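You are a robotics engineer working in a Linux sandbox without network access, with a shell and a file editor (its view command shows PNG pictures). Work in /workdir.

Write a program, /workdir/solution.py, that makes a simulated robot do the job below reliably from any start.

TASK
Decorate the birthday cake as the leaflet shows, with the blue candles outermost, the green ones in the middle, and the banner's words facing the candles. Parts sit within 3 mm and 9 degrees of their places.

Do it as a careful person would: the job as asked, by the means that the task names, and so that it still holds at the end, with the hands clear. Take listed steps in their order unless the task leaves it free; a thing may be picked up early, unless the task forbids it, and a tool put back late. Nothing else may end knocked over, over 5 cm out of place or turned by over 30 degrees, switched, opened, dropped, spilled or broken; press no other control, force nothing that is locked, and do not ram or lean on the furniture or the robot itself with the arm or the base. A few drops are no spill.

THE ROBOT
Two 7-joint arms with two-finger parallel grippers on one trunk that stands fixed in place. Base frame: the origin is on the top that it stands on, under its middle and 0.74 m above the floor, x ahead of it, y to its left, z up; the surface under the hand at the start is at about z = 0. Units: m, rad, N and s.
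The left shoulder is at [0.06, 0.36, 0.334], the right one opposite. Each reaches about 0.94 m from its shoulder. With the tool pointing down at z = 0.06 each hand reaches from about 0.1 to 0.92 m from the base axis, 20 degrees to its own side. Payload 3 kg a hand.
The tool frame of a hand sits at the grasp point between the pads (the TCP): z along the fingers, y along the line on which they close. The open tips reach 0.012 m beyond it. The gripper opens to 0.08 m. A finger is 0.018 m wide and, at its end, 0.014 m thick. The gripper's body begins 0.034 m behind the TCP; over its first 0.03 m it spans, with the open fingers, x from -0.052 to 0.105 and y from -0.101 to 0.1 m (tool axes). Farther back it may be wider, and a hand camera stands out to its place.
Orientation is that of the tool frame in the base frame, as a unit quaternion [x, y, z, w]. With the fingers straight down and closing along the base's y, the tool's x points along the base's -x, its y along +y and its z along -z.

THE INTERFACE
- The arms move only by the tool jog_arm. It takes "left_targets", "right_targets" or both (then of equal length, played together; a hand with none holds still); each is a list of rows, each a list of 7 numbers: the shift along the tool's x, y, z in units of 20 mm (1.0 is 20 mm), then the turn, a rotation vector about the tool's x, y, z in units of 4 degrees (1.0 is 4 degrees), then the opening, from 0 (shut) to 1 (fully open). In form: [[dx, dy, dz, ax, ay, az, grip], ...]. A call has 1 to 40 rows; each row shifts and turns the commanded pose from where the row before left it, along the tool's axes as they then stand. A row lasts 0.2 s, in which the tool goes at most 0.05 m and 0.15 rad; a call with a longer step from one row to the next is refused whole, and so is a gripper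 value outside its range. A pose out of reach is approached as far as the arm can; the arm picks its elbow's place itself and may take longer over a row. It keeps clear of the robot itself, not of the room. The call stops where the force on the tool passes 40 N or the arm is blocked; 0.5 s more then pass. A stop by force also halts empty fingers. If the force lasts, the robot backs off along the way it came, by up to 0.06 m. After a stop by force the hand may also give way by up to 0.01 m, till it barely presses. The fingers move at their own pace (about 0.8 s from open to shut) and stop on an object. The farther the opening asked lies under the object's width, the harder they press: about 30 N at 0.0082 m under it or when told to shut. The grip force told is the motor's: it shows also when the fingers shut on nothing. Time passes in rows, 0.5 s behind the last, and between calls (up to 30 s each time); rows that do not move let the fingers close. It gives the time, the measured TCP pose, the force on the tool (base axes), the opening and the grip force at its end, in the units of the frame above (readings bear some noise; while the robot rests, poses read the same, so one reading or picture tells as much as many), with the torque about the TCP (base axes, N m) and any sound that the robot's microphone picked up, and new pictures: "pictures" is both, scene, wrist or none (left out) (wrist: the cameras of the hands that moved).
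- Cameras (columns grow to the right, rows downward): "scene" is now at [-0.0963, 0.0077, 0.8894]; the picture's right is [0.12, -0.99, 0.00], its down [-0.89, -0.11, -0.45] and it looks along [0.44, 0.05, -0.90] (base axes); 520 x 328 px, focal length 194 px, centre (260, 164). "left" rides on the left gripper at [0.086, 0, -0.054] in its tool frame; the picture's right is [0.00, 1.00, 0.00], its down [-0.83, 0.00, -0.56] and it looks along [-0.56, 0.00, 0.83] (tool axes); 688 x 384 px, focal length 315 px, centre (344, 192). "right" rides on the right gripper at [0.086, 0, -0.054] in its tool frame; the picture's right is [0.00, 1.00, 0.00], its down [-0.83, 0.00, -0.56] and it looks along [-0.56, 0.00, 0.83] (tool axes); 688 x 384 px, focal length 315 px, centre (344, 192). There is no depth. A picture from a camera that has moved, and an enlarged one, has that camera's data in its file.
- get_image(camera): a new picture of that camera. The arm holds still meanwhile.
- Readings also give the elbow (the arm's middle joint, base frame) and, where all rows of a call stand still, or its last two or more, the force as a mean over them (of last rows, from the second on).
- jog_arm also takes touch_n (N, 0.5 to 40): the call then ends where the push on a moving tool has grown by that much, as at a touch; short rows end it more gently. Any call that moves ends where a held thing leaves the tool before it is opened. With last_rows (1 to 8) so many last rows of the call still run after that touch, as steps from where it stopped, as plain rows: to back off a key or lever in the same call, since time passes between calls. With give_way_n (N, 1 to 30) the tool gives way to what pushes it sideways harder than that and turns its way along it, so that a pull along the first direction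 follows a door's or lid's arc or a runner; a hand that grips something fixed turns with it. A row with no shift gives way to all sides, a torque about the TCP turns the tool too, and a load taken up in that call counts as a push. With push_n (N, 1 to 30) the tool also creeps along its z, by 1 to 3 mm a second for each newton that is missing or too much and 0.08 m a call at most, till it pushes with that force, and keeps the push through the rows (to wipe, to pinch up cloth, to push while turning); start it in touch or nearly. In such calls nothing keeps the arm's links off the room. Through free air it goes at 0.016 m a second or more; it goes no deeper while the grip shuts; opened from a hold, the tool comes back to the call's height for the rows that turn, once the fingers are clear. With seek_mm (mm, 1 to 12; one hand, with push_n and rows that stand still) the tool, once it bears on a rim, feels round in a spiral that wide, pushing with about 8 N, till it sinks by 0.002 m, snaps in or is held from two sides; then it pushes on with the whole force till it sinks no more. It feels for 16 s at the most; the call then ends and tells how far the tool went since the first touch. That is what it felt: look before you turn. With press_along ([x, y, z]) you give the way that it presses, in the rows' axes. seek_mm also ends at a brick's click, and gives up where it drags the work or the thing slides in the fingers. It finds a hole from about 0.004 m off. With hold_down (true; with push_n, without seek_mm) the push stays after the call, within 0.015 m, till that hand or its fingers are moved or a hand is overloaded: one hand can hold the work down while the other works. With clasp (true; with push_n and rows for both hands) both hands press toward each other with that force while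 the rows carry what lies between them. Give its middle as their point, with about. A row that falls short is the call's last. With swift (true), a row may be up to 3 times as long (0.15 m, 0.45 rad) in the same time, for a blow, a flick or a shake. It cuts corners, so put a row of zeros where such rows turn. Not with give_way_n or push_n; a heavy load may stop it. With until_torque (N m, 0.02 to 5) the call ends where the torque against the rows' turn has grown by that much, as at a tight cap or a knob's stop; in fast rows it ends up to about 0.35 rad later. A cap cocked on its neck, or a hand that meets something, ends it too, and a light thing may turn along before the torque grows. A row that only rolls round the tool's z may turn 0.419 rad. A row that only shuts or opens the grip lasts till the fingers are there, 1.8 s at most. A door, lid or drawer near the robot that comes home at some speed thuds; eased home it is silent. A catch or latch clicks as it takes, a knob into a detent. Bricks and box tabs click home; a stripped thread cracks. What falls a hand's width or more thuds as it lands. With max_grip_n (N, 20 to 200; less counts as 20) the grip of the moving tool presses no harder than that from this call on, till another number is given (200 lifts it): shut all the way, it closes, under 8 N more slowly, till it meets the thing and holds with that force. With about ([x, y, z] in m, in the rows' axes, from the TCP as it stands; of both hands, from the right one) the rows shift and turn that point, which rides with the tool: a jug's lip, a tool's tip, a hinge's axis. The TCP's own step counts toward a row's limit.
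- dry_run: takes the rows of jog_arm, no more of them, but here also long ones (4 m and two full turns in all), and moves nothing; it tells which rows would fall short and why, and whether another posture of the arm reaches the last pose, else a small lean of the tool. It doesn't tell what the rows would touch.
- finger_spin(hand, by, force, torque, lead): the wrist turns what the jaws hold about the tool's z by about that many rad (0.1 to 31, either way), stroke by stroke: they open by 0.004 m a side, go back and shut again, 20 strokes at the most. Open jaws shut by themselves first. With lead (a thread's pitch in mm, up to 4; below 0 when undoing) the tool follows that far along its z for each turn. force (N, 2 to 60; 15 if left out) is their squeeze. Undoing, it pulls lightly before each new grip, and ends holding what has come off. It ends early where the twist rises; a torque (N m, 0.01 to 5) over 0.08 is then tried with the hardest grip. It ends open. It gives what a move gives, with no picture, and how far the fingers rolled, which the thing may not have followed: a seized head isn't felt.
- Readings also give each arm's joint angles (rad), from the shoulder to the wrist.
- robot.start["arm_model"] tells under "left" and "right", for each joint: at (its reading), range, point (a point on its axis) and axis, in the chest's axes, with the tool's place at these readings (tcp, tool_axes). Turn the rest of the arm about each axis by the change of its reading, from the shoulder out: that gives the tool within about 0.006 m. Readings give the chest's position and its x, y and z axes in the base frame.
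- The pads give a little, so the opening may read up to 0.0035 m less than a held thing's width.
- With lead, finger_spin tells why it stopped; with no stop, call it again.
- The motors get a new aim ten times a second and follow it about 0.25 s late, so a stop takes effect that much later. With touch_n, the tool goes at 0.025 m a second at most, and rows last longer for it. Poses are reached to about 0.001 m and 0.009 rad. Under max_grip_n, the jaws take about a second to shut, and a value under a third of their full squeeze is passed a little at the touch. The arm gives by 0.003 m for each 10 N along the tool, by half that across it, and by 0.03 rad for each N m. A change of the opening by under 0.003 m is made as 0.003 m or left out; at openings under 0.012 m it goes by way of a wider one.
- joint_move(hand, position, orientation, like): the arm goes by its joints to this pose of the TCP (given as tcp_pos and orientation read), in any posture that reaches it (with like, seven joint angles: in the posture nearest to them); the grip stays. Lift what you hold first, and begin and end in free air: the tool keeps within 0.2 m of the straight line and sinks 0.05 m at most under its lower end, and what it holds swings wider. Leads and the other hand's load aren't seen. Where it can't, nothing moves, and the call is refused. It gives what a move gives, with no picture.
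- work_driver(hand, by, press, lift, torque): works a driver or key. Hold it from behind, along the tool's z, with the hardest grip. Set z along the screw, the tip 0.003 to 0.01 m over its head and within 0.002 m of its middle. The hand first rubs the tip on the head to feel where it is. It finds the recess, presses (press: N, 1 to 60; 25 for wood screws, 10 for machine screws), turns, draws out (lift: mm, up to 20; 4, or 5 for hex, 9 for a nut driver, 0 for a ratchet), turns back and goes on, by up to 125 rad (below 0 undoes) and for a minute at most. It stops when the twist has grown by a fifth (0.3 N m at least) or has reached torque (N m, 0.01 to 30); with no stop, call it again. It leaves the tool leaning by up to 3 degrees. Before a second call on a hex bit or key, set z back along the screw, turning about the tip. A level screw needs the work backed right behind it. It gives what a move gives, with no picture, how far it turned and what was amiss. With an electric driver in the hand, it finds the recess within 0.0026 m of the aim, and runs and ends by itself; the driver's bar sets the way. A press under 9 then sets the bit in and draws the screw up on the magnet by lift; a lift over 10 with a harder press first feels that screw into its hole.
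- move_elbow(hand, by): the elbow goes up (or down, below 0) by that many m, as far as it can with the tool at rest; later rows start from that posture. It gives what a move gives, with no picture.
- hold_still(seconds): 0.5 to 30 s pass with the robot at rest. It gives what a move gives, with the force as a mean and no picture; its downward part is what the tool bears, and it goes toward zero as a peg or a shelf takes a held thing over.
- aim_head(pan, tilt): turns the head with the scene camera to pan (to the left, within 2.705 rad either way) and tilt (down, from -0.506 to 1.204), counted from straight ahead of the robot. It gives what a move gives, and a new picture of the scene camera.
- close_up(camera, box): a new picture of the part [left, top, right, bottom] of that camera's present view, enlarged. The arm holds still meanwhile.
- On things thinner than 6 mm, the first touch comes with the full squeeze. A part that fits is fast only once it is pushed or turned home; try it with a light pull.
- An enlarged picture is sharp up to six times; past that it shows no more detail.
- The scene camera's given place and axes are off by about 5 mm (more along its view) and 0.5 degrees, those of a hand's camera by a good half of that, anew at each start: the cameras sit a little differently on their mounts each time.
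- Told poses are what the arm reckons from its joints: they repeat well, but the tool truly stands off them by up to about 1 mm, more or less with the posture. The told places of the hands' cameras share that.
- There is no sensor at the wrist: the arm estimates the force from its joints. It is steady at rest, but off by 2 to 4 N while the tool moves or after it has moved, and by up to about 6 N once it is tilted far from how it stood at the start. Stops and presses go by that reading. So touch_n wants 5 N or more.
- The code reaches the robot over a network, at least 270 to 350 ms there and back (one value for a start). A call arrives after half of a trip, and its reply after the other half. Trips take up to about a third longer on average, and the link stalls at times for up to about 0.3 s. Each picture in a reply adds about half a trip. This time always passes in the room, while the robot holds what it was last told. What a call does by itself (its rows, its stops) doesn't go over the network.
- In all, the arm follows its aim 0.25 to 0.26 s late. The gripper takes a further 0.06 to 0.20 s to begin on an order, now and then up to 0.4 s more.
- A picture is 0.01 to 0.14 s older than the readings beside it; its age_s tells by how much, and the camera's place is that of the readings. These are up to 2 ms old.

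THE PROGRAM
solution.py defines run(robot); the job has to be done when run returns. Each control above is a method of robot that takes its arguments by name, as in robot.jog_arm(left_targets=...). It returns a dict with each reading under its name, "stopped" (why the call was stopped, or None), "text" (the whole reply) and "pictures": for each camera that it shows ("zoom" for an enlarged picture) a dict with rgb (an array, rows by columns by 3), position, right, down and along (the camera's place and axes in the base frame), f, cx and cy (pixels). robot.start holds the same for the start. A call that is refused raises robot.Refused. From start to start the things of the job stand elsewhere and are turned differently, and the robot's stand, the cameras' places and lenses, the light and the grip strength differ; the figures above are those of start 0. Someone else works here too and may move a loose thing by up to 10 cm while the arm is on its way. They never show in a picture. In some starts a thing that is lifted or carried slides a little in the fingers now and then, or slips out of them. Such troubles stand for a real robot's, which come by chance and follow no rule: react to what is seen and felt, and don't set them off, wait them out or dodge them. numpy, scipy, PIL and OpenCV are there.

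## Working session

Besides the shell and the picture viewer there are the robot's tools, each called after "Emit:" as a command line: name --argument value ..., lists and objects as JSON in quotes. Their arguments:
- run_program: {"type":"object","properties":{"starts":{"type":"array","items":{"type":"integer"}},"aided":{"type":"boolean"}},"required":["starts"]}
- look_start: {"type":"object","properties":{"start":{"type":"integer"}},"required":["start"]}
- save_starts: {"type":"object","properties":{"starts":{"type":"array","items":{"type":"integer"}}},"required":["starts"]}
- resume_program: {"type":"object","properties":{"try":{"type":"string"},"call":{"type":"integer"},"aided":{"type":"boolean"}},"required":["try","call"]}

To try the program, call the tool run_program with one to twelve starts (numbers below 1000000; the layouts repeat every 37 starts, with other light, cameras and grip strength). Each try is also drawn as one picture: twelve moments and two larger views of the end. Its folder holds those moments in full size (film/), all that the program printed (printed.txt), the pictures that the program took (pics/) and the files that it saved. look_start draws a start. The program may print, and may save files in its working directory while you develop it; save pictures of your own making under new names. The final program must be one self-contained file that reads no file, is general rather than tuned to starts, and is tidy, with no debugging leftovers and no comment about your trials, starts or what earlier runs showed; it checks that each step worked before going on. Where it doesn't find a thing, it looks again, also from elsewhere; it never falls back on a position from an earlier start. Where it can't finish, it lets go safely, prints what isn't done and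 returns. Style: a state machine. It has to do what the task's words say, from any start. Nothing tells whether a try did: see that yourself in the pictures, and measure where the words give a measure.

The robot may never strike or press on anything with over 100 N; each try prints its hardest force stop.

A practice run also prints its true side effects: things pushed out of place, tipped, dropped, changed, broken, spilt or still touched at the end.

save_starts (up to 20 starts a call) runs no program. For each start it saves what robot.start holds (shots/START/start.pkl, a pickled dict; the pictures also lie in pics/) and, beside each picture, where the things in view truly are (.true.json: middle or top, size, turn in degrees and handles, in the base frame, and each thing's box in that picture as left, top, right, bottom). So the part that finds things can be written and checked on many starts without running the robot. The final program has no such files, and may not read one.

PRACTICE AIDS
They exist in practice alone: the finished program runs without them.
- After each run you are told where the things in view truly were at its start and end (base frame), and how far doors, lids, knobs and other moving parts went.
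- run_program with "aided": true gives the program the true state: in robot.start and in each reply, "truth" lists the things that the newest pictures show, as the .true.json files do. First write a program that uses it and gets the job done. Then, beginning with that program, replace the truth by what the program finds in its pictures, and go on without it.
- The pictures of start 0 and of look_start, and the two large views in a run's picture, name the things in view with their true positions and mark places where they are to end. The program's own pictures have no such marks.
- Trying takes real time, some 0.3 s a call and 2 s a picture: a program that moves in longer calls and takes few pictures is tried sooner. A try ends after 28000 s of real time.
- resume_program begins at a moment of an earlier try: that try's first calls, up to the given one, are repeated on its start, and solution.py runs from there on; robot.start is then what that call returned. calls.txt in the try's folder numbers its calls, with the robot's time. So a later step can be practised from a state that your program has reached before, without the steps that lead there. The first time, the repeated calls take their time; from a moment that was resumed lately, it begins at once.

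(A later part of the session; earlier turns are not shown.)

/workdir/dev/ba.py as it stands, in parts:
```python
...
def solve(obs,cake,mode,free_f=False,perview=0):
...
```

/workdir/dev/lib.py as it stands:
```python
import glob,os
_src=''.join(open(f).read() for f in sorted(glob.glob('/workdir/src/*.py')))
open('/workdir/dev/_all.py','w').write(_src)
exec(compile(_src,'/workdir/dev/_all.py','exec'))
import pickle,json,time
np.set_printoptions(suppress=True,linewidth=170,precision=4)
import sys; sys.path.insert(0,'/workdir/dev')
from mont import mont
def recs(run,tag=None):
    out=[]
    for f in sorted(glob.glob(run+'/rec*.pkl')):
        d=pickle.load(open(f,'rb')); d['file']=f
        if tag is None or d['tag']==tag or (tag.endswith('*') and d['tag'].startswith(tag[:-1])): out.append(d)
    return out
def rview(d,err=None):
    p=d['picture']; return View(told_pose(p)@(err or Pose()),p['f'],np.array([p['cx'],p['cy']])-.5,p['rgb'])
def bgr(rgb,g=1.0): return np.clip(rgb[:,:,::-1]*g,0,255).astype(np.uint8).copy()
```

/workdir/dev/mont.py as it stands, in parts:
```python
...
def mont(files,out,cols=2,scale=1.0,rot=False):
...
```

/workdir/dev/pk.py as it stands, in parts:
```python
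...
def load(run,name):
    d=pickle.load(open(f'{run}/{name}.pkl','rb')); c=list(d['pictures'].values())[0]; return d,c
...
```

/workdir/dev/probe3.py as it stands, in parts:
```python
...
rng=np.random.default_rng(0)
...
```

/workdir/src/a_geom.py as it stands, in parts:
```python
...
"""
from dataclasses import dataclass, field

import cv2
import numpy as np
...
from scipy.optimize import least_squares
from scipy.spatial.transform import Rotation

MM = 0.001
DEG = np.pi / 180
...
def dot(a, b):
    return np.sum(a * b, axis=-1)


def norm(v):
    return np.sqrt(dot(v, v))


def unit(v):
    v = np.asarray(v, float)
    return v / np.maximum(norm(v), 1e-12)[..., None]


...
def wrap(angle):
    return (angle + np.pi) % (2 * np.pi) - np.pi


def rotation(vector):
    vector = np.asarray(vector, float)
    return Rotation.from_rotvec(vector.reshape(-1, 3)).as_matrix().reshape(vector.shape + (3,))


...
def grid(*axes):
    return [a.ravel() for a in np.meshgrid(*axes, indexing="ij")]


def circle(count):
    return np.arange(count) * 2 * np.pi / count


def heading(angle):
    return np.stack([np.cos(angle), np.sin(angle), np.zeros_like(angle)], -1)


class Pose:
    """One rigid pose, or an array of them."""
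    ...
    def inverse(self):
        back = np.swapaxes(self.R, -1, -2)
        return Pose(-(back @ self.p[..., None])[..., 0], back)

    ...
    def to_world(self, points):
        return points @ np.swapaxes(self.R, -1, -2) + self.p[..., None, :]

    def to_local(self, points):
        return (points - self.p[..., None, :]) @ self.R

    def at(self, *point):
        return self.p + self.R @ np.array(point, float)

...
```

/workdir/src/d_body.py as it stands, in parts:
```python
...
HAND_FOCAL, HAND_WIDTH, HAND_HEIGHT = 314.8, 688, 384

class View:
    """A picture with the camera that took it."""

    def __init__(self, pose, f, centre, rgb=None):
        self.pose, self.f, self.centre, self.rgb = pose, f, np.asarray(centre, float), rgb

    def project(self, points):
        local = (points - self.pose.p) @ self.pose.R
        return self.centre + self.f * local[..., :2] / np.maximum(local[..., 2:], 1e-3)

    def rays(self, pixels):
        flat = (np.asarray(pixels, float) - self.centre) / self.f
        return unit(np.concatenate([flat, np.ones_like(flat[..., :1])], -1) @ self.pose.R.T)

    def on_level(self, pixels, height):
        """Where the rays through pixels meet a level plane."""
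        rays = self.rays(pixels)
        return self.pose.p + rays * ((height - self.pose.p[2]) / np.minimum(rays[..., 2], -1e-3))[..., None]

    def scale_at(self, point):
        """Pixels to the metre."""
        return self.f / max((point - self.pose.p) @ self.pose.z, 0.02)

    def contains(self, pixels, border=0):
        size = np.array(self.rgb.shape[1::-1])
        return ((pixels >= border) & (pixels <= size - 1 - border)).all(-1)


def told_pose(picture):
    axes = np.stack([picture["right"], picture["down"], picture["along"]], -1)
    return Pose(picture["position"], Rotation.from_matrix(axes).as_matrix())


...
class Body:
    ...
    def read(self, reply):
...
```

```bash
cd /workdir && cat dev/mont.py && python3 -c "
import sys; sys.path.insert(0,'dev')
from lib import *
R=recs('runs/005_start2')
print([(i,d['tag'],d['camera']) for i,d in enumerate(R)])
ims=[bgr(R[i]['picture']['rgb']) for i in (0,1,7,17,29,30)]
cv2.imwrite('v/a.png',np.vstack([np.hstack(ims[i:i+2]) for i in (0,2,4)]))
"; cat runs/005_start2/calls.txt | head -30
```

```text
import sys,cv2,numpy as np
def mont(files,out,cols=2,scale=1.0,rot=False):
    ims=[cv2.imread(f) if isinstance(f,str) else f for f in files]
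    if rot: ims=[cv2.rotate(i,cv2.ROTATE_180) for i in ims]
    ims=[cv2.resize(i,None,fx=scale,fy=scale,interpolation=cv2.INTER_CUBIC if scale>1 else cv2.INTER_AREA) for i in ims]
    h=max(i.shape[0] for i in ims);w=max(i.shape[1] for i in ims)
    rows=(len(ims)+cols-1)//cols
    o=np.zeros((h*rows,w*cols,3),np.uint8)
    for k,i in enumerate(ims): o[k//cols*h:k//cols*h+i.shape[0],k%cols*w:k%cols*w+i.shape[1]]=i
    cv2.imwrite(out,o)
if __name__=='__main__':
    mont(sys.argv[4:],sys.argv[1],int(sys.argv[2]),float(sys.argv[3]))
[(0, 'fingers', 'right'), (1, 'fingers', 'right'), (2, 'fingers', 'right'), (3, 'fingers', 'left'), (4, 'fingers', 'left'), (5, 'fingers', 'left'), (6, 'scene', 'scene'), (7, 'cal', 'left'), (8, 'cal', 'left'), (9, 'cal', 'left'), (10, 'cal', 'left'), (11, 'cal', 'left'), (12, 'cal', 'left'), (13, 'cal', 'left'), (14, 'cal', 'left'), (15, 'cal', 'left'), (16, 'survey', 'left'), (17, 'survey', 'left'), (18, 'survey', 'left'), (19, 'survey', 'left'), (20, 'cal', 'right'), (21, 'cal', 'right'), (22, 'cal', 'right'), (23, 'cal', 'right'), (24, 'cal', 'right'), (25, 'cal', 'right'), (26, 'cal', 'right'), (27, 'cal', 'right'), (28, 'cal', 'right'), (29, 'stand', 'right'), (30, 'stand', 'right'), (31, 'stand', 'right')]
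1 1.3 s jog_arm
2 3.0 s jog_arm
3 3.3 s get_image
4 4.7 s joint_move
5 5.1 s get_image
6 5.6 s close_up
7 6.1 s close_up
8 9.4 s joint_move
9 9.8 s get_image
10 10.3 s close_up
11 10.8 s close_up
12 11.3 s get_image
13 14.8 s joint_move
14 15.3 s close_up
15 18.1 s joint_move
16 18.6 s close_up
17 21.1 s joint_move
18 21.4 s close_up
19 23.6 s joint_move
20 23.9 s close_up
21 26.3 s joint_move
22 26.7 s close_up
23 28.9 s joint_move
24 29.3 s close_up
25 31.6 s joint_move
26 31.9 s close_up
27 34.6 s joint_move
28 34.9 s close_up
29 36.8 s joint_move
30 37.1 s close_up
```

View /workdir/v/a.png

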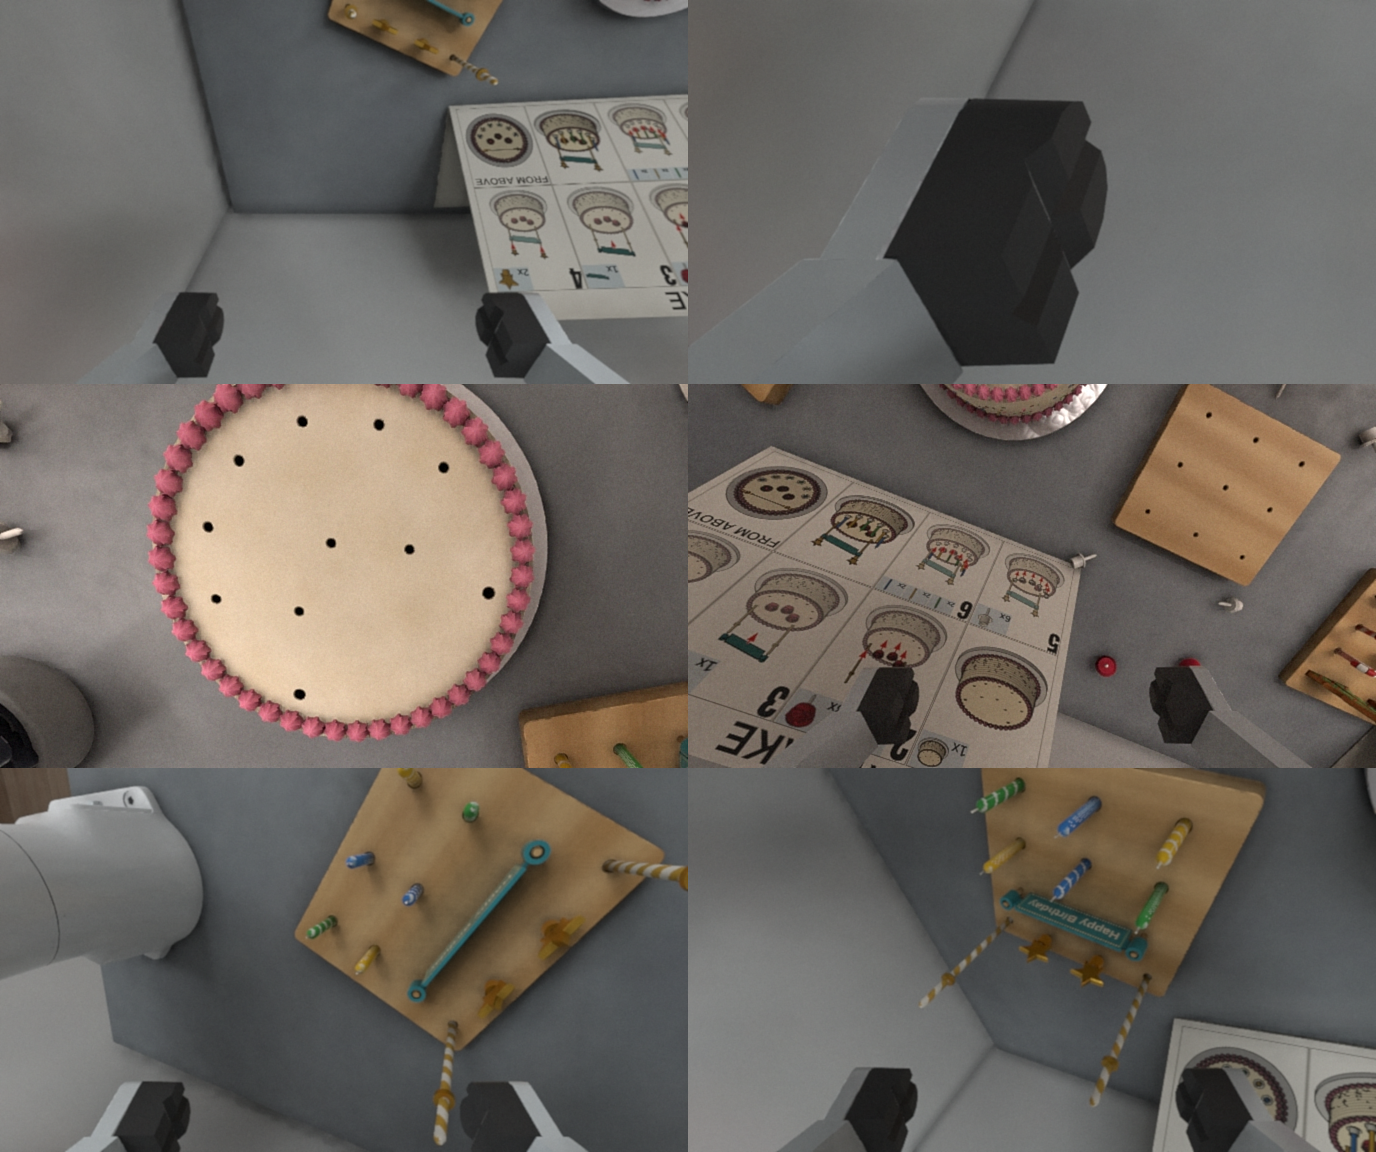

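```bash
cd /workdir && cat dev/pk.py dev/meas.py; ls runs/004_start1/*.pkl; python3 -c "
import sys; sys.path.insert(0,'dev')
from lib import *
import glob
fs=sorted(glob.glob('runs/004_start1/*.pkl'))
ims=[]
for f in fs:
    d=pickle.load(open(f,'rb'))
    if isinstance(d,dict): print(f,list(d.keys())[:10])
"
```

```text
import pickle,cv2,numpy as np,sys
sys.path.insert(0,'/workdir/dev')
from mont import mont
def load(run,name):
    d=pickle.load(open(f'{run}/{name}.pkl','rb')); c=list(d['pictures'].values())[0]; return d,c
def bgr(c,gain=1.0): return np.clip(c['rgb'][:,:,::-1]*gain,0,255).astype(np.uint8).copy()
if __name__=='__main__':
    run=sys.argv[1]; ims=[]
    for n in sys.argv[3:]:
        d,c=load(run,n); im=bgr(c,1.3); cv2.putText(im,n,(5,20),0,.6,(0,255,255),2); ims.append(im)
    mont(ims,sys.argv[2],2)
import sys; sys.path.insert(0,'/workdir/dev')
from pk import *
from kin import *
from probe_lib import proj
def ray(c,u,v): return unit(c['along']+c['right']*(u-c['cx'])/c['f']+c['down']*(v-c['cy'])/c['f'])
def hit(c,u,v,p0,n):
    d=ray(c,u,v); return c['position']+d*dot(np.array(p0)-c['position'],np.array(n))/dot(d,np.array(n))
runs/004_start1/cake0.pkl
runs/004_start1/cake1.pkl
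runs/004_start1/cake2.pkl
runs/004_start1/h_s.pkl
runs/004_start1/h_top.pkl
runs/004_start1/hole_post.pkl
runs/004_start1/hole_rose.pkl
runs/004_start1/lh0.pkl
runs/004_start1/pad.pkl
runs/004_start1/padshut.pkl
runs/004_start1/r_s.pkl
runs/004_start1/r_top.pkl
runs/004_start1/rh0.pkl
runs/004_start1/rh40z.pkl
runs/004_start1/rh90.pkl
runs/004_start1/rh90z.pkl
runs/004_start1/st_s.pkl
runs/004_start1/st_s1.pkl
runs/004_start1/st_s2.pkl
runs/004_start1/st_s3.pkl
runs/004_start1/st_top.pkl
runs/004_start1/st_top1.pkl
runs/004_start1/st_top2.pkl
runs/004_start1/cake0.pkl ['stopped', 'text', '1.20 times; it has an f, cx and cy of its own', 'truth', 'pictures', 'pose', 'q']
runs/004_start1/cake1.pkl ['stopped', 'text', '1.20 times; it has an f, cx and cy of its own', 'truth', 'pictures', 'pose', 'q']
runs/004_start1/cake2.pkl ['stopped', 'text', '1.20 times; it has an f, cx and cy of its own', 'truth', 'pictures', 'pose', 'q']
runs/004_start1/h_s.pkl ['stopped', 'text', '6.00 times; it has an f, cx and cy of its own', 'truth', 'pictures', 'pose', 'q']
runs/004_start1/h_top.pkl ['stopped', 'text', '5.98 times; it has an f, cx and cy of its own', 'truth', 'pictures', 'pose', 'q']
runs/004_start1/hole_post.pkl ['stopped', 'text', '5.98 times; it has an f, cx and cy of its own', 'truth', 'pictures', 'pose', 'q']
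runs/004_start1/hole_rose.pkl ['stopped', 'text', '6.00 times; it has an f, cx and cy of its own', 'truth', 'pictures', 'pose', 'q']
runs/004_start1/lh0.pkl ['stopped', 'text', '1.00 times; it has an f, cx and cy of its own', 'truth', 'pictures', 'pose', 'q']
runs/004_start1/pad.pkl ['stopped', 'text', '3.20 times; it has an f, cx and cy of its own', 'truth', 'pictures', 'pose', 'q']
runs/004_start1/padshut.pkl ['stopped', 'text', '3.20 times; it has an f, cx and cy of its own', 'truth', 'pictures', 'pose', 'q']
runs/004_start1/r_s.pkl ['stopped', 'text', '5.98 times; it has an f, cx and cy of its own', 'truth', 'pictures', 'pose', 'q']
runs/004_start1/r_top.pkl ['stopped', 'text', '5.98 times; it has an f, cx and cy of its own', 'truth', 'pictures', 'pose', 'q']
runs/004_start1/rh0.pkl ['stopped', 'text', '1.00 times; it has an f, cx and cy of its own', 'truth', 'pictures', 'pose', 'q']
runs/004_start1/rh40z.pkl ['stopped', 'text', '3.84 times; it has an f, cx and cy of its own', 'truth', 'pictures', 'pose', 'q']
runs/004_start1/rh90.pkl ['stopped', 'text', '1.00 times; it has an f, cx and cy of its own', 'truth', 'pictures', 'pose', 'q']
runs/004_start1/rh90z.pkl ['stopped', 'text', '3.84 times; it has an f, cx and cy of its own', 'truth', 'pictures', 'pose', 'q']
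runs/004_start1/st_s.pkl ['stopped', 'text', '1.48 times; it has an f, cx and cy of its own', 'truth', 'pictures', 'pose', 'q']
runs/004_start1/st_s1.pkl ['stopped', 'text', '5.98 times; it has an f, cx and cy of its own', 'truth', 'pictures', 'pose', 'q']
runs/004_start1/st_s2.pkl ['stopped', 'text', '4.80 times; it has an f, cx and cy of its own', 'truth', 'pictures', 'pose', 'q']
runs/004_start1/st_s3.pkl ['stopped', 'text', '4.80 times; it has an f, cx and cy of its own', 'truth', 'pictures', 'pose', 'q']
runs/004_start1/st_top.pkl ['stopped', 'text', '1.48 times; it has an f, cx and cy of its own', 'truth', 'pictures', 'pose', 'q']
runs/004_start1/st_top1.pkl ['stopped', 'text', '6.00 times; it has an f, cx and cy of its own', 'truth', 'pictures', 'pose', 'q']
runs/004_start1/st_top2.pkl ['stopped', 'text', '5.98 times; it has an f, cx and cy of its own', 'truth', 'pictures', 'pose', 'q']
```

```bash
cd /workdir && python3 dev/pk.py runs/004_start1 v/a.png h_top h_s r_top r_s st_s1 st_s2 st_s3 st_top1 && python3 dev/pk.py runs/004_start1 v/b.png hole_post hole_rose st_s st_top st_top2 pad
```

```text
(no output)
```

View /workdir/v/a.png

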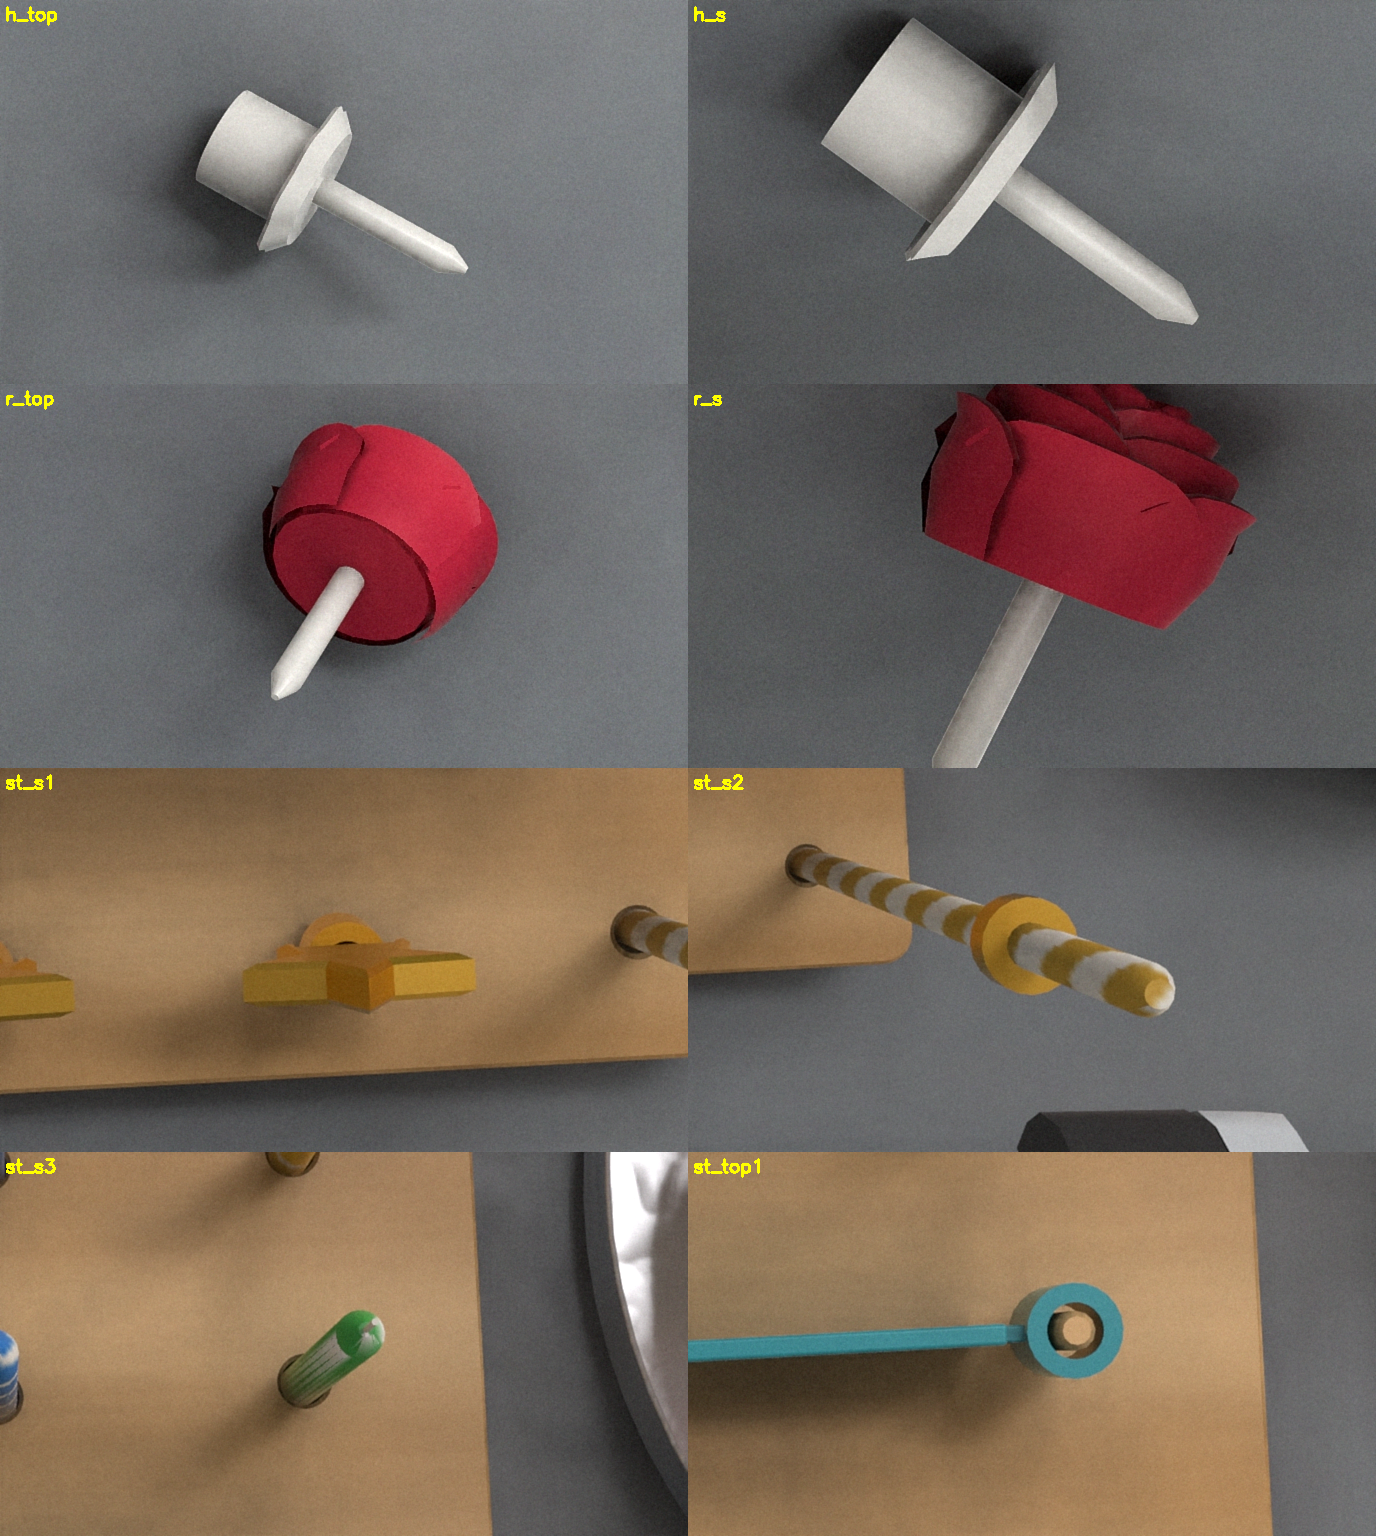

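View /workdir/v/b.png

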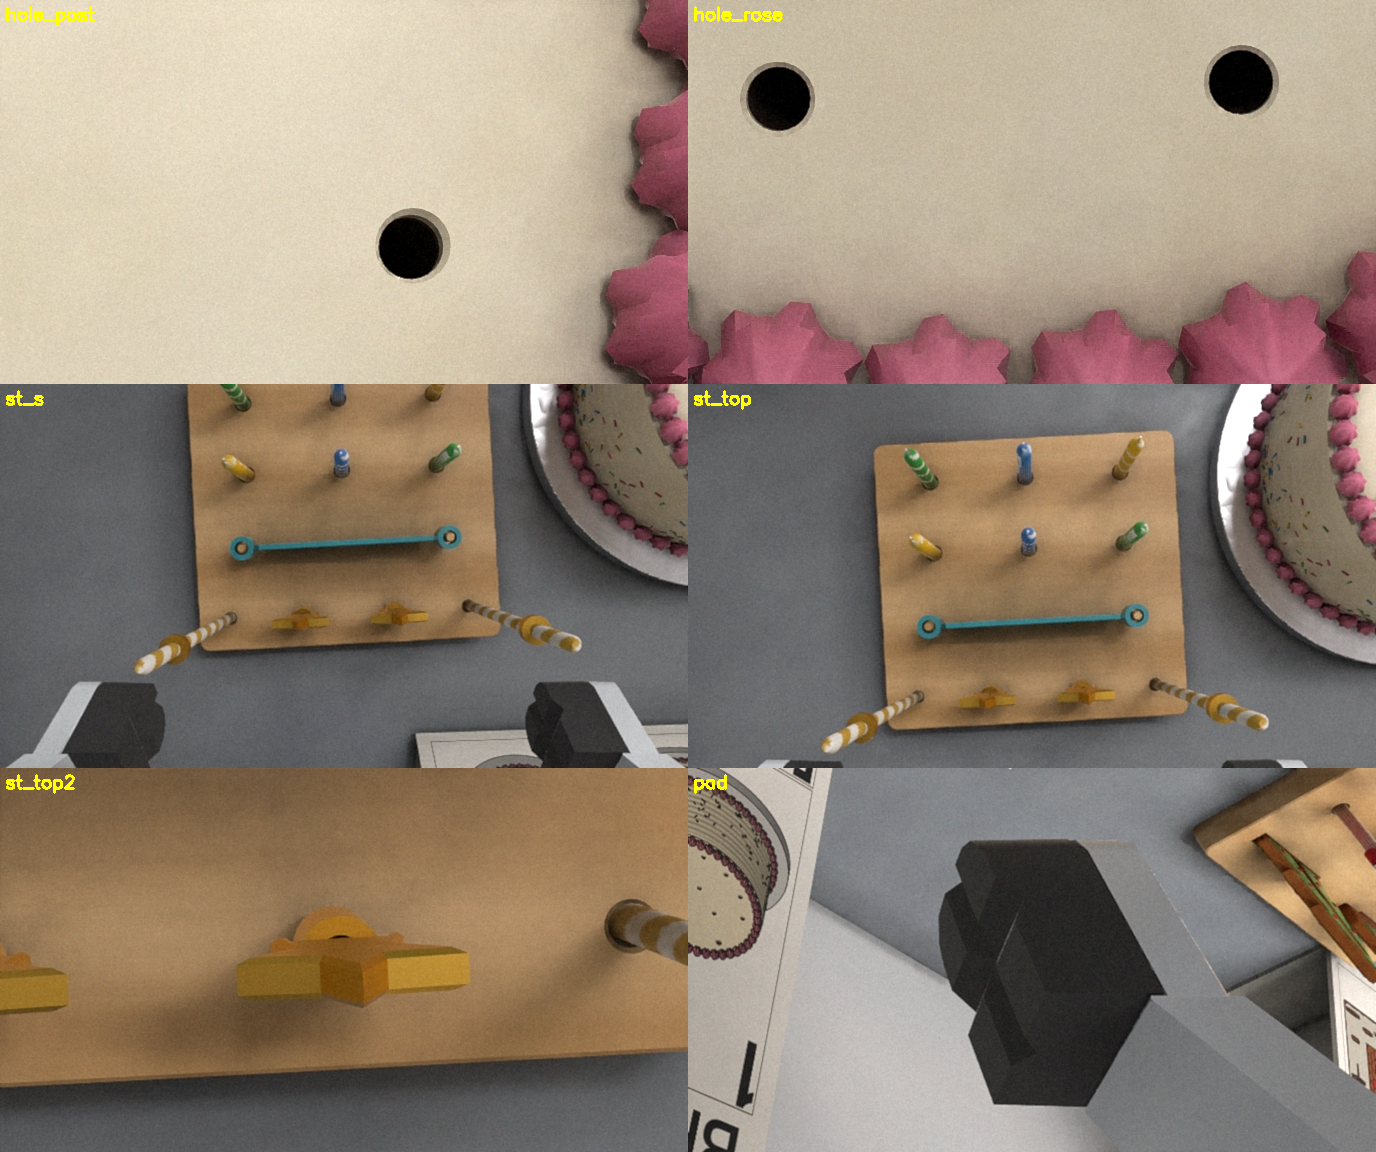

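```bash
cd /workdir && python3 - <<'E'
import re
s=open('src/a_geom.py').read()
s=s.replace("from dataclasses import dataclass, field\n","from dataclasses import dataclass, field\nfrom functools import cached_property\n")
s=s.replace("from scipy.spatial.transform import Rotation","from scipy.spatial import ConvexHull\nfrom scipy.spatial.transform import Rotation")
open('src/a_geom.py','w').write(s)
s=open('src/d_body.py').read()
old=s[s.index("class View:"):s.index("def told_pose")]
new='''EDGE_BINS = 12


class View:
    """A picture with the camera that took it, and what stood in its way."""

    def __init__(self, pose, f, centre, rgb=None):
        self.pose, self.f, self.centre, self.rgb = pose, f, np.asarray(centre, float), rgb
        self.size = np.array((HAND_WIDTH, HAND_HEIGHT) if rgb is None else rgb.shape[1::-1])
        self.doubt = 0.8 * MM  # how far the picture may lie off
        self.screens = []  # shape and pose of things that may hide others

    def project(self, points):
        local = (points - self.pose.p) @ self.pose.R
        return self.centre + self.f * local[..., :2] / np.maximum(local[..., 2:], 1e-3)

    def rays(self, pixels):
        flat = (np.asarray(pixels, float) - self.centre) / self.f
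        return unit(np.concatenate([flat, np.ones_like(flat[..., :1])], -1) @ self.pose.R.T)

    def on_level(self, pixels, height):
        """Where the rays through pixels meet a level plane."""
        rays = self.rays(pixels)
        return self.pose.p + rays * ((height - self.pose.p[2]) / np.minimum(rays[..., 2], -1e-3))[..., None]

    def scale_at(self, point):
        """Pixels to the metre."""
        return self.f / max((point - self.pose.p) @ self.pose.z, 0.02)

    def contains(self, pixels, border=0):
        return ((pixels >= border) & (pixels <= self.size - 1 - border)).all(-1)

    def shows(self, points):
        seen = self.contains(self.project(points), 2)
        for shape, pose in self.screens:
            seen[seen] = ~shape.hides(pose.to_local(points[seen]), pose.inverse().at(*self.pose.p), 0.8 * MM)
        return seen

    def sample(self, image, pixels):
        flat = np.asarray(pixels, np.float32).reshape(len(pixels), -1, 2)
        values = cv2.remap(image, flat, None, cv2.INTER_LINEAR, borderMode=cv2.BORDER_REPLICATE)
        return values.reshape(pixels.shape[:-1] + image.shape[2:])

    @cached_property
    def tensor(self):
        """The squared colour gradient (xx, xy, yy), in units of the picture's grain."""
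        r, g, b = np.moveaxis(np.sqrt(self.rgb.astype(np.float32) + 10), -1, 0)
        tensor = 0
        for channel in (r + g + b, r - g, r + g - 2 * b):
            smooth = cv2.GaussianBlur(channel, (0, 0), 1.3)
            gx, gy = cv2.Sobel(smooth, -1, 1, 0), cv2.Sobel(smooth, -1, 0, 1)
            grain = max(1.48 * np.median(np.abs([gx[::3, ::3], gy[::3, ::3]])), 0.02)
            tensor = tensor + np.stack([gx * gx, gx * gy, gy * gy], -1) / np.float32(grain ** 2)
        return tensor

    @cached_property
    def edge_distance(self):
        """For each bin of directions, the distance in pixels to the nearest edge that runs that way."""
        xx, xy, yy = np.moveaxis(self.tensor, -1, 0)
        angle = np.arctan2(2 * xy, xx - yy) / 2
        strength = 10 * np.sqrt((xx + yy + np.hypot(xx - yy, 2 * xy)) / 2)
        edges = cv2.Canny(np.int16(strength * np.cos(angle)), np.int16(strength * np.sin(angle)),
                          38, 65, L2gradient=True) > 0
        apart = np.abs(wrap(2 * angle[edges] - circle(EDGE_BINS)[:, None])) / 2
        clear = np.ones((EDGE_BINS,) + edges.shape, np.uint8)
        clear[:, edges] = apart > 15 * DEG
        return np.array([np.minimum(cv2.distanceTransform(c, cv2.DIST_L2, 3), 255) for c in clear], np.uint8)


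'''
s=s.replace(old,new)
open('src/d_body.py','w').write(s)
E
cat > src/e_fit.py <<'E'
# ---------------------------------------------------------------- shapes, and finding them in pictures

class Solid:
    """A convex piece. Its slack tells how far the real outline may stray from it."""

    def __init__(self, corners, slack=0.0):
        self.corners, self.slack = MM * np.asarray(corners, float), MM * slack
        self.hull = ConvexHull(self.corners)
        self.planes = np.unique(self.hull.equations.round(7), axis=0)
        self.middle = self.corners.mean(0)
        self.radius = norm(self.corners - self.middle).max()

    def edge_samples(self, step):
        """Points on the edges, with their direction, the two faces' normals and the length they stand for."""
        face, k = grid(np.arange(len(self.hull.simplices)), np.arange(3))
        other = self.hull.neighbors[face, k]
        first, second = self.hull.equations[face, :3], self.hull.equations[other, :3]
        start, end = (self.corners[self.hull.simplices[face, (k + i) % 3]] for i in (1, 2))
        counts = np.ceil(norm(end - start) / step).astype(int) * (face < other) * (dot(first, second) < 0.9999)
        edge = np.repeat(np.arange(len(face)), counts)
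        share = (np.arange(len(edge)) - (np.cumsum(counts) - counts)[edge] + 0.5) / counts[edge]
        run = (end - start)[edge]
        return start[edge] + share[:, None] * run, unit(run), first[edge], second[edge], norm(run) / counts[edge]

    def depths(self, points):
        return points @ self.planes[:, :3].T + self.planes[:, 3]

    def hides(self, points, eye, margin):
        sight = unit(points - eye)
        hidden = norm(np.cross(self.middle - eye, sight)) < self.radius + 2 * abs(margin)
        here, there = self.depths(points[hidden]) - margin, self.depths(eye) - margin
        share = here / (here - there + 1e-12)
        enter, leave = np.where(there < here, share, 0), np.where(there < here, 1, share)
        hidden[hidden] = enter.max(1, initial=0) < leave.min(1, initial=1)
        return hidden


def lathe(*profile, at=(0, 0), slack=0.0, sides=24):
    """A round piece from pairs of radius and height, in millimetres."""
    rings = [radius * heading(circle(sides)) + (*at, height) for radius, height in profile]
    return Solid(np.concatenate(rings), slack)


def block(low, high, slack=0.0):
    return Solid(np.stack(grid(*zip(low, high)), -1), slack)


@dataclass
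class Outline:
    """The visible outline of a shape in one view, as points in the shape's frame."""
    points: np.ndarray
    normals: np.ndarray  # in the picture
    lengths: np.ndarray  # in the picture, in millimetres at the shape
    slack: np.ndarray


class Shape:
    def __init__(self, *solids, step=MM):
        self.solids, self.step = solids, step
        self.corners = np.concatenate([solid.corners for solid in solids])
        self.middle = (self.corners.min(0) + self.corners.max(0)) / 2

    @cached_property
    def edges(self):
        pieces = []
        for solid in self.solids:
            samples = solid.edge_samples(self.step)
            free = np.all([other is solid or other.depths(samples[0]).max(1) > 0.1 * MM
                           for other in self.solids] and
                          [(other.depths(samples[0]).max(1) > 0.1 * MM) | (other is solid)
                           for other in self.solids], axis=0)
            pieces.append([column[free] for column in samples] + [np.full(free.sum(), solid.slack)])
        return [np.concatenate(column) for column in zip(*pieces)]

    def hides(self, points, eye, margin):
        return np.any([solid.hides(points, eye, margin) for solid in self.solids], axis=0)

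    def outline(self, pose, view):
        points, runs, first, second, lengths, slack = self.edges
        eye = pose.inverse().at(*view.pose.p)
        keep = np.nonzero(dot(first, points - eye) * dot(second, points - eye) < 0)[0]
        keep = keep[~self.hides(points[keep], eye, -0.1 * MM)]
        keep = keep[view.shows(pose.to_world(points[keep]))]
        pixels, ahead = (view.project(pose.to_world(points[keep] + by * runs[keep])) for by in (0, 0.1 * MM))
        seen = norm(ahead - pixels) / (0.1 * MM * view.scale_at(pose.at(*self.middle)))
        normals = unit(ahead - pixels)[:, ::-1] * (1, -1)
        return Outline(points[keep], normals, seen * lengths[keep] / MM, slack[keep])


class Freedom:
    """The ways in which a pose may be off: shifts, and turns about a pivot, each of its usual size."""

    def __init__(self, pivot, shifts=(), turns=()):
        self.pivot = pivot
        self.twists = np.array([[*v, 0, 0, 0] for v in shifts] + [[0, 0, 0, *v] for v in turns])

    def apply(self, pose, amounts):
        twist = amounts @ self.twists
        spin = rotation(twist[..., 3:])
        return Pose(self.pivot + twist[..., :3] + spin @ (pose.p - self.pivot), spin @ pose.R)


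@dataclass
class Fit:
    pose: Pose
    support: list  # for each view, the share of the outline that lies on edges
    seen: list  # for each view, the visible outline's length in millimetres
    shifts: np.ndarray  # for each view, how far the shape lay off in the picture, in pixels
    strain: float  # the distance from the expected pose, in units of the freedom

    @property
    def quality(self):
        return np.dot(self.support, self.seen) / max(sum(self.seen), 1e-6)


def search_pose(shape, pose, freedom, views, rng, count=1200):
    """The amounts of the freedom, and the shifts of the views, that lay the outline closest to edges."""
    ways = len(freedom.twists)
    middle = pose.at(*shape.middle)
    best = np.zeros((1, ways + 2 * len(views)))
    spread = np.eye(best.shape[1])
    for blur in MM * np.array([1.8, 1.3, 0.9, 0.6, 0.45]):
        trials = best[rng.integers(len(best), size=count)] + rng.normal(size=(count, len(spread))) @ spread
        trials[:len(best)] = best
        poses = freedom.apply(pose, trials[:, :ways])
        score = -0.8 * dot(trials, trials)
        for i, view in enumerate(views):
            outline, scale = shape.outline(poses[0], view), view.scale_at(middle)
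            every = slice(None, None, len(outline.points) // 110 + 1)
            shifts = trials[:, None, ways + 2 * i:ways + 2 * i + 2] * view.doubt * scale
            pixels = np.rint(view.project(poses.to_world(outline.points[every])) + shifts).astype(int)
            u, v = np.moveaxis(np.clip(pixels, 0, view.size - 1), -1, 0)
            bins = np.rint(np.arctan2(*outline.normals[every].T[::-1]) / np.pi * EDGE_BINS).astype(int) % EDGE_BINS
            width = np.maximum(np.hypot(blur, outline.slack[every]) * scale, 1.5)
            near = 1 / (1 + (view.edge_distance[bins, v, u] / width) ** 2)
            score += near @ outline.lengths[every] * every.step
        best = trials[np.argsort(-score)[:count // 40]]
        spread = 0.5 * (best - best.mean(0)) / np.sqrt(len(best))
        spread = np.linalg.cholesky(spread.T @ spread + 0.03 ** 2 * np.eye(best.shape[1])).T
        count = max(count // 2, 600)
    return best[0]


def edge_offsets(view, pixels, normals, width):
    """How far along its normal each outline point lies from the likeliest edge; NaN without one."""
    steps = np.arange(-np.ceil(3 * width.max()) - 1, np.ceil(3 * width.max()) + 2)
    tensor = view.sample(view.tensor, pixels[:, None] + steps[:, None] * normals[:, None])
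    nx, ny = normals.T[..., None]
    across = np.maximum(tensor[..., 0] * nx * nx + 2 * tensor[..., 1] * nx * ny + tensor[..., 2] * ny * ny, 1e-6)
    strength = np.sqrt(across)
    before, here, after = strength[:, :-2], strength[:, 1:-1], strength[:, 2:]
    is_edge = (here > before) & (here >= after) & (here > 3.8)
    is_edge &= (across > 0.7 * (tensor[..., 0] + tensor[..., 2]))[:, 1:-1]
    offsets = steps[1:-1] + 0.5 * (before - after) / np.minimum(before - 2 * here + after, -1e-6)
    merit = np.where(is_edge, np.log(np.minimum(here, 40)) - 0.5 * (offsets / width[:, None]) ** 2, -np.inf)
    choice = np.arange(len(pixels)), merit.argmax(1)
    return np.where(is_edge[choice], offsets[choice], np.nan)


def fit_pose(shape, pose, freedom, views, rng, count=1200):
    """The pose, within the freedom, at which the shape's outline follows the edges in the views."""
    ways = len(freedom.twists)
    middle = pose.at(*shape.middle)
    scales = np.array([view.scale_at(middle) for view in views])
    steps = scales * [view.doubt for view in views]
    amounts = search_pose(shape, pose, freedom, views, rng, count)
    for blur in MM * np.array([0.8, 0.6, 0.4, 0.3, 0.2, 0.2]):
        poses = freedom.apply(pose, amounts[:ways] + 1e-3 * np.eye(ways + 1, ways, -1))
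        shifts = amounts[ways:].reshape(-1, 2) * steps[:, None]
        normal, pull = np.eye(len(amounts)), -amounts
        support, seen = np.zeros((2, len(views)))
        for i, view in enumerate(views):
            outline = shape.outline(poses[0], view)
            if not len(outline.points):
                continue
            pixels = view.project(poses.to_world(outline.points))
            width = np.maximum(np.hypot(blur, outline.slack) * scales[i], 1.0)
            offsets = edge_offsets(view, pixels[0] + shifts[i], outline.normals, width)
            trust = np.nan_to_num(np.maximum(1 - (offsets / (3 * width)) ** 2, 0) ** 2)
            slopes = np.zeros((len(offsets), len(amounts)))
            slopes[:, :ways] = dot(pixels[1:] - pixels[0], outline.normals).T / 1e-3
            slopes[:, ways + 2 * i:ways + 2 * i + 2] = outline.normals * steps[i]
            weighted = slopes.T * trust * outline.lengths / (2 * width ** 2)
            normal, pull = normal + weighted @ slopes, pull + weighted @ np.nan_to_num(offsets)
            seen[i] = outline.lengths.sum()
            support[i] = trust @ outline.lengths / seen[i]
        amounts = amounts + np.linalg.solve(normal, pull)
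    shifts = amounts[ways:].reshape(-1, 2) * steps[:, None]
    return Fit(freedom.apply(pose, amounts[:ways]), support, seen, shifts, norm(amounts))


E
python3 - <<'E'
s=open('/workdir/src/e_fit.py').read()
a=s.index("            free = np.all([other is solid or"); b=s.index("            pieces.append(")
s=s[:a]+"""            free = np.all([(other.depths(samples[0]).max(1) > 0.1 * MM) | (other is solid)
                           for other in self.solids], axis=0)
"""+s[b:]
open('/workdir/src/e_fit.py','w').write(s)
E
cat >> dev/lib.py <<'E'
def pview(run,name):
    d=pickle.load(open(f'{run}/{name}.pkl','rb')); p=list(d['pictures'].values())[0]
    return View(told_pose(p),p['f'],np.array([p['cx'],p['cy']])-.5,p['rgb']),{t['name']:t for t in d['truth']}
def draw(im,view,shape,pose,shift=0,col=(0,255,0)):
    o=shape.outline(pose,view)
    for u,v in view.project(pose.to_world(o.points))+shift: cv2.circle(im,(int(u*8),int(v*8)),8,col,-1,cv2.LINE_AA,3)
    return im
def edge_image(view):
    return view.edge_distance.min(0)==0
E
python3 - <<'E'
import sys; sys.path.insert(0,'/workdir/dev')
from lib import *
ims=[]
for n in 'h_top h_s r_top r_s st_s1 st_s2 st_s3 st_top1'.split():
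    v,T=pview('/workdir/runs/004_start1',n); t=time.time(); e=edge_image(v); print(n,time.time()-t,[(k,t['centre'],t['yaw'],t['tilt'],t['size']) for k,t in T.items()])
    im=bgr(v.rgb,1.2); im[e]=(0,255,255); ims.append(im)
mont(ims,'/workdir/v/a.png',2)
E
```

```text
h_top 0.054856300354003906 [('birthday cake', [0.323, -0.055, 0.047], 92.0, 0, [0.25, 0.25, 0.094]), ('sugar rose', [0.169, 0.238, 0.02], 17.0, 143, [0.029, 0.029, 0.042]), ('candle holder', [0.514, 0.323, 0.013], 10.0, 111, [0.022, 0.022, 0.037]), ('striped banner post', [0.406, -0.377, 0.081], -87.0, 2, [0.012, 0.012, 0.15]), ('birthday banner', [0.36, -0.305, 0.038], -87.0, 0, [0.134, 0.014, 0.028]), ('gold star', [0.406, -0.33, 0.048], -87.0, 0, [0.032, 0.012, 0.038]), ('rose stand', [0.342, 0.203, 0.015], -96.0, 0, [0.19, 0.17, 0.03]), ('pointed tree cookie', [0.462, 0.543, 0.054], -90.0, 0, [0.066, 0.007, 0.096]), ('cake leaflet', [0.578, -0.045, 0.133], -88.0, 0, [0.42, 0.193, 0.265]), ('gingerbread fence', [0.332, 0.543, 0.03], -90.0, 0, [0.068, 0.007, 0.047]), ('snowman cookie', [0.397, 0.59, 0.041], -90.0, 0, [0.04, 0.007, 0.071]), ('candle stand', [0.334, -0.306, 0.026], -87.0, 0, [0.19, 0.18, 0.051])]
h_s 0.0671393871307373 [('birthday cake', [0.323, -0.055, 0.047], 92.0, 0, [0.25, 0.25, 0.094]), ('sugar rose', [0.169, 0.238, 0.02], 17.0, 143, [0.029, 0.029, 0.042]), ('candle holder', [0.514, 0.323, 0.013], 10.0, 111, [0.022, 0.022, 0.037]), ('striped banner post', [0.406, -0.377, 0.081], -87.0, 2, [0.012, 0.012, 0.15]), ('birthday banner', [0.36, -0.305, 0.038], -87.0, 0, [0.134, 0.014, 0.028]), ('gold star', [0.406, -0.33, 0.048], -87.0, 0, [0.032, 0.012, 0.038]), ('rose stand', [0.342, 0.203, 0.015], -96.0, 0, [0.19, 0.17, 0.03]), ('pointed tree cookie', [0.462, 0.543, 0.054], -90.0, 0, [0.066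, 0.007, 0.096]), ('gingerbread fence', [0.332, 0.543, 0.03], -90.0, 0, [0.068, 0.007, 0.047]), ('snowman cookie', [0.397, 0.59, 0.041], -90.0, 0, [0.04, 0.007, 0.071]), ('garden cookie rack', [0.397, 0.595, 0.009], -90.0, 0, [0.2, 0.19, 0.018]), ('candle stand', [0.334, -0.306, 0.026], -87.0, 0, [0.19, 0.18, 0.051])]
r_top 0.05108356475830078 [('birthday cake', [0.323, -0.055, 0.047], 92.0, 0, [0.25, 0.25, 0.094]), ('sugar rose', [0.169, 0.238, 0.02], 17.0, 143, [0.029, 0.029, 0.042]), ('candle holder', [0.514, 0.323, 0.013], 10.0, 111, [0.022, 0.022, 0.037]), ('striped banner post', [0.406, -0.377, 0.081], -87.0, 2, [0.012, 0.012, 0.15]), ('birthday banner', [0.36, -0.305, 0.038], -87.0, 0, [0.134, 0.014, 0.028]), ('gold star', [0.406, -0.33, 0.048], -87.0, 0, [0.032, 0.012, 0.038]), ('rose stand', [0.342, 0.203, 0.015], -96.0, 0, [0.19, 0.17, 0.03]), ('pointed tree cookie', [0.462, 0.543, 0.054], -90.0, 0, [0.066, 0.007, 0.096]), ('cake leaflet', [0.578, -0.045, 0.133], -88.0, 0, [0.42, 0.193, 0.265]), ('gingerbread fence', [0.332, 0.543, 0.03], -90.0, 0, [0.068, 0.007, 0.047]), ('snowman cookie', [0.397, 0.59, 0.041], -90.0, 0, [0.04, 0.007, 0.071]), ('candle stand', [0.334, -0.306, 0.026], -87.0, 0, [0.19, 0.18, 0.051])]
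r_s 0.04788851737976074 [('birthday cake', [0.323, -0.055, 0.047], 92.0, 0, [0.25, 0.25, 0.094]), ('sugar rose', [0.169, 0.238, 0.02], 17.0, 143, [0.029, 0.029, 0.042]), ('candle holder', [0.514, 0.323, 0.013], 10.0, 111, [0.022, 0.022, 0.037]), ('striped banner post', [0.406, -0.377, 0.081], -87.0, 2, [0.012, 0.012, 0.15]), ('birthday banner', [0.36, -0.305, 0.038], -87.0, 0, [0.134, 0.014, 0.028]), ('gold star', [0.406, -0.33, 0.048], -87.0, 0, [0.032, 0.012, 0.038]), ('rose stand', [0.342, 0.203, 0.015], -96.0, 0, [0.19, 0.17, 0.03]), ('pointed tree cookie', [0.462, 0.543, 0.054], -90.0, 0, [0.066, 0.007, 0.096]), ('gingerbread fence', [0.332, 0.543, 0.03], -90.0, 0, [0.068, 0.007, 0.047]), ('snowman cookie', [0.397, 0.59, 0.041], -90.0, 0, [0.04, 0.007, 0.071]), ('garden cookie rack', [0.397, 0.595, 0.009], -90.0, 0, [0.2, 0.19, 0.018]), ('candle stand', [0.334, -0.306, 0.026], -87.0, 0, [0.19, 0.18, 0.051])]
st_s1 0.04885530471801758 [('birthday cake', [0.266, -0.059, 0.047], 92.0, 0, [0.25, 0.25, 0.094]), ('sugar rose', [0.169, 0.238, 0.02], 17.0, 143, [0.029, 0.029, 0.042]), ('candle holder', [0.514, 0.323, 0.013], 10.0, 111, [0.022, 0.022, 0.037]), ('striped banner post', [0.406, -0.377, 0.081], -87.0, 2, [0.012, 0.012, 0.15]), ('birthday banner', [0.36, -0.305, 0.038], -87.0, 0, [0.134, 0.014, 0.028]), ('gold star', [0.406, -0.33, 0.048], -87.0, 0, [0.032, 0.012, 0.038]), ('candle stand', [0.334, -0.306, 0.026], -87.0, 0, [0.19, 0.18, 0.051]), ('cake leaflet', [0.578, -0.045, 0.133], -88.0, 0, [0.42, 0.193, 0.265]), ('rose stand', [0.342, 0.203, 0.015], -96.0, 0, [0.19, 0.17, 0.03]), ('pointed tree cookie', [0.462, 0.543, 0.054], -90.0, 0, [0.066, 0.007, 0.096])]
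st_s2 0.0472257137298584 [('birthday cake', [0.266, -0.059, 0.047], 92.0, 0, [0.25, 0.25, 0.094]), ('sugar rose', [0.169, 0.238, 0.02], 17.0, 143, [0.029, 0.029, 0.042]), ('candle holder', [0.514, 0.323, 0.013], 10.0, 111, [0.022, 0.022, 0.037]), ('striped banner post', [0.406, -0.377, 0.081], -87.0, 2, [0.012, 0.012, 0.15]), ('birthday banner', [0.36, -0.305, 0.038], -87.0, 0, [0.134, 0.014, 0.028]), ('gold star', [0.406, -0.33, 0.048], -87.0, 0, [0.032, 0.012, 0.038]), ('candle stand', [0.334, -0.306, 0.026], -87.0, 0, [0.19, 0.18, 0.051]), ('cake leaflet', [0.578, -0.045, 0.133], -88.0, 0, [0.42, 0.193, 0.265]), ('rose stand', [0.342, 0.203, 0.015], -96.0, 0, [0.19, 0.17, 0.03]), ('pointed tree cookie', [0.462, 0.543, 0.054], -90.0, 0, [0.066, 0.007, 0.096])]
st_s3 0.04480266571044922 [('birthday cake', [0.266, -0.059, 0.047], 92.0, 0, [0.25, 0.25, 0.094]), ('sugar rose', [0.169, 0.238, 0.02], 17.0, 143, [0.029, 0.029, 0.042]), ('candle holder', [0.514, 0.323, 0.013], 10.0, 111, [0.022, 0.022, 0.037]), ('blue candle', [0.269, -0.31, 0.043], -87.0, 0, [0.008, 0.008, 0.074]), ('yellow candle', [0.266, -0.25, 0.043], -87.0, 0, [0.008, 0.008, 0.074]), ('green candle', [0.311, -0.247, 0.043], -87.0, 0, [0.008, 0.008, 0.074]), ('striped banner post', [0.406, -0.377, 0.081], -87.0, 2, [0.012, 0.012, 0.15]), ('birthday banner', [0.36, -0.305, 0.038], -87.0, 0, [0.134, 0.014, 0.028]), ('gold star', [0.406, -0.33, 0.048], -87.0, 0, [0.032, 0.012, 0.038]), ('candle stand', [0.334, -0.306, 0.026], -87.0, 0, [0.19, 0.18, 0.051]), ('cake leaflet', [0.578, -0.045, 0.133], -88.0, 0, [0.42, 0.193, 0.265])]
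st_top1 0.04481792449951172 [('birthday cake', [0.266, -0.059, 0.047], 92.0, 0, [0.25, 0.25, 0.094]), ('sugar rose', [0.169, 0.238, 0.02], 17.0, 143, [0.029, 0.029, 0.042]), ('candle holder', [0.514, 0.323, 0.013], 10.0, 111, [0.022, 0.022, 0.037]), ('striped banner post', [0.406, -0.377, 0.081], -87.0, 2, [0.012, 0.012, 0.15]), ('birthday banner', [0.36, -0.305, 0.038], -87.0, 0, [0.134, 0.014, 0.028]), ('gold star', [0.406, -0.33, 0.048], -87.0, 0, [0.032, 0.012, 0.038]), ('candle stand', [0.334, -0.306, 0.026], -87.0, 0, [0.19, 0.18, 0.051]), ('cake leaflet', [0.578, -0.045, 0.133], -88.0, 0, [0.42, 0.193, 0.265]), ('rose stand', [0.342, 0.203, 0.015], -96.0, 0, [0.19, 0.17, 0.03]), ('pointed tree cookie', [0.462, 0.543, 0.054], -90.0, 0, [0.066, 0.007, 0.096])]
```

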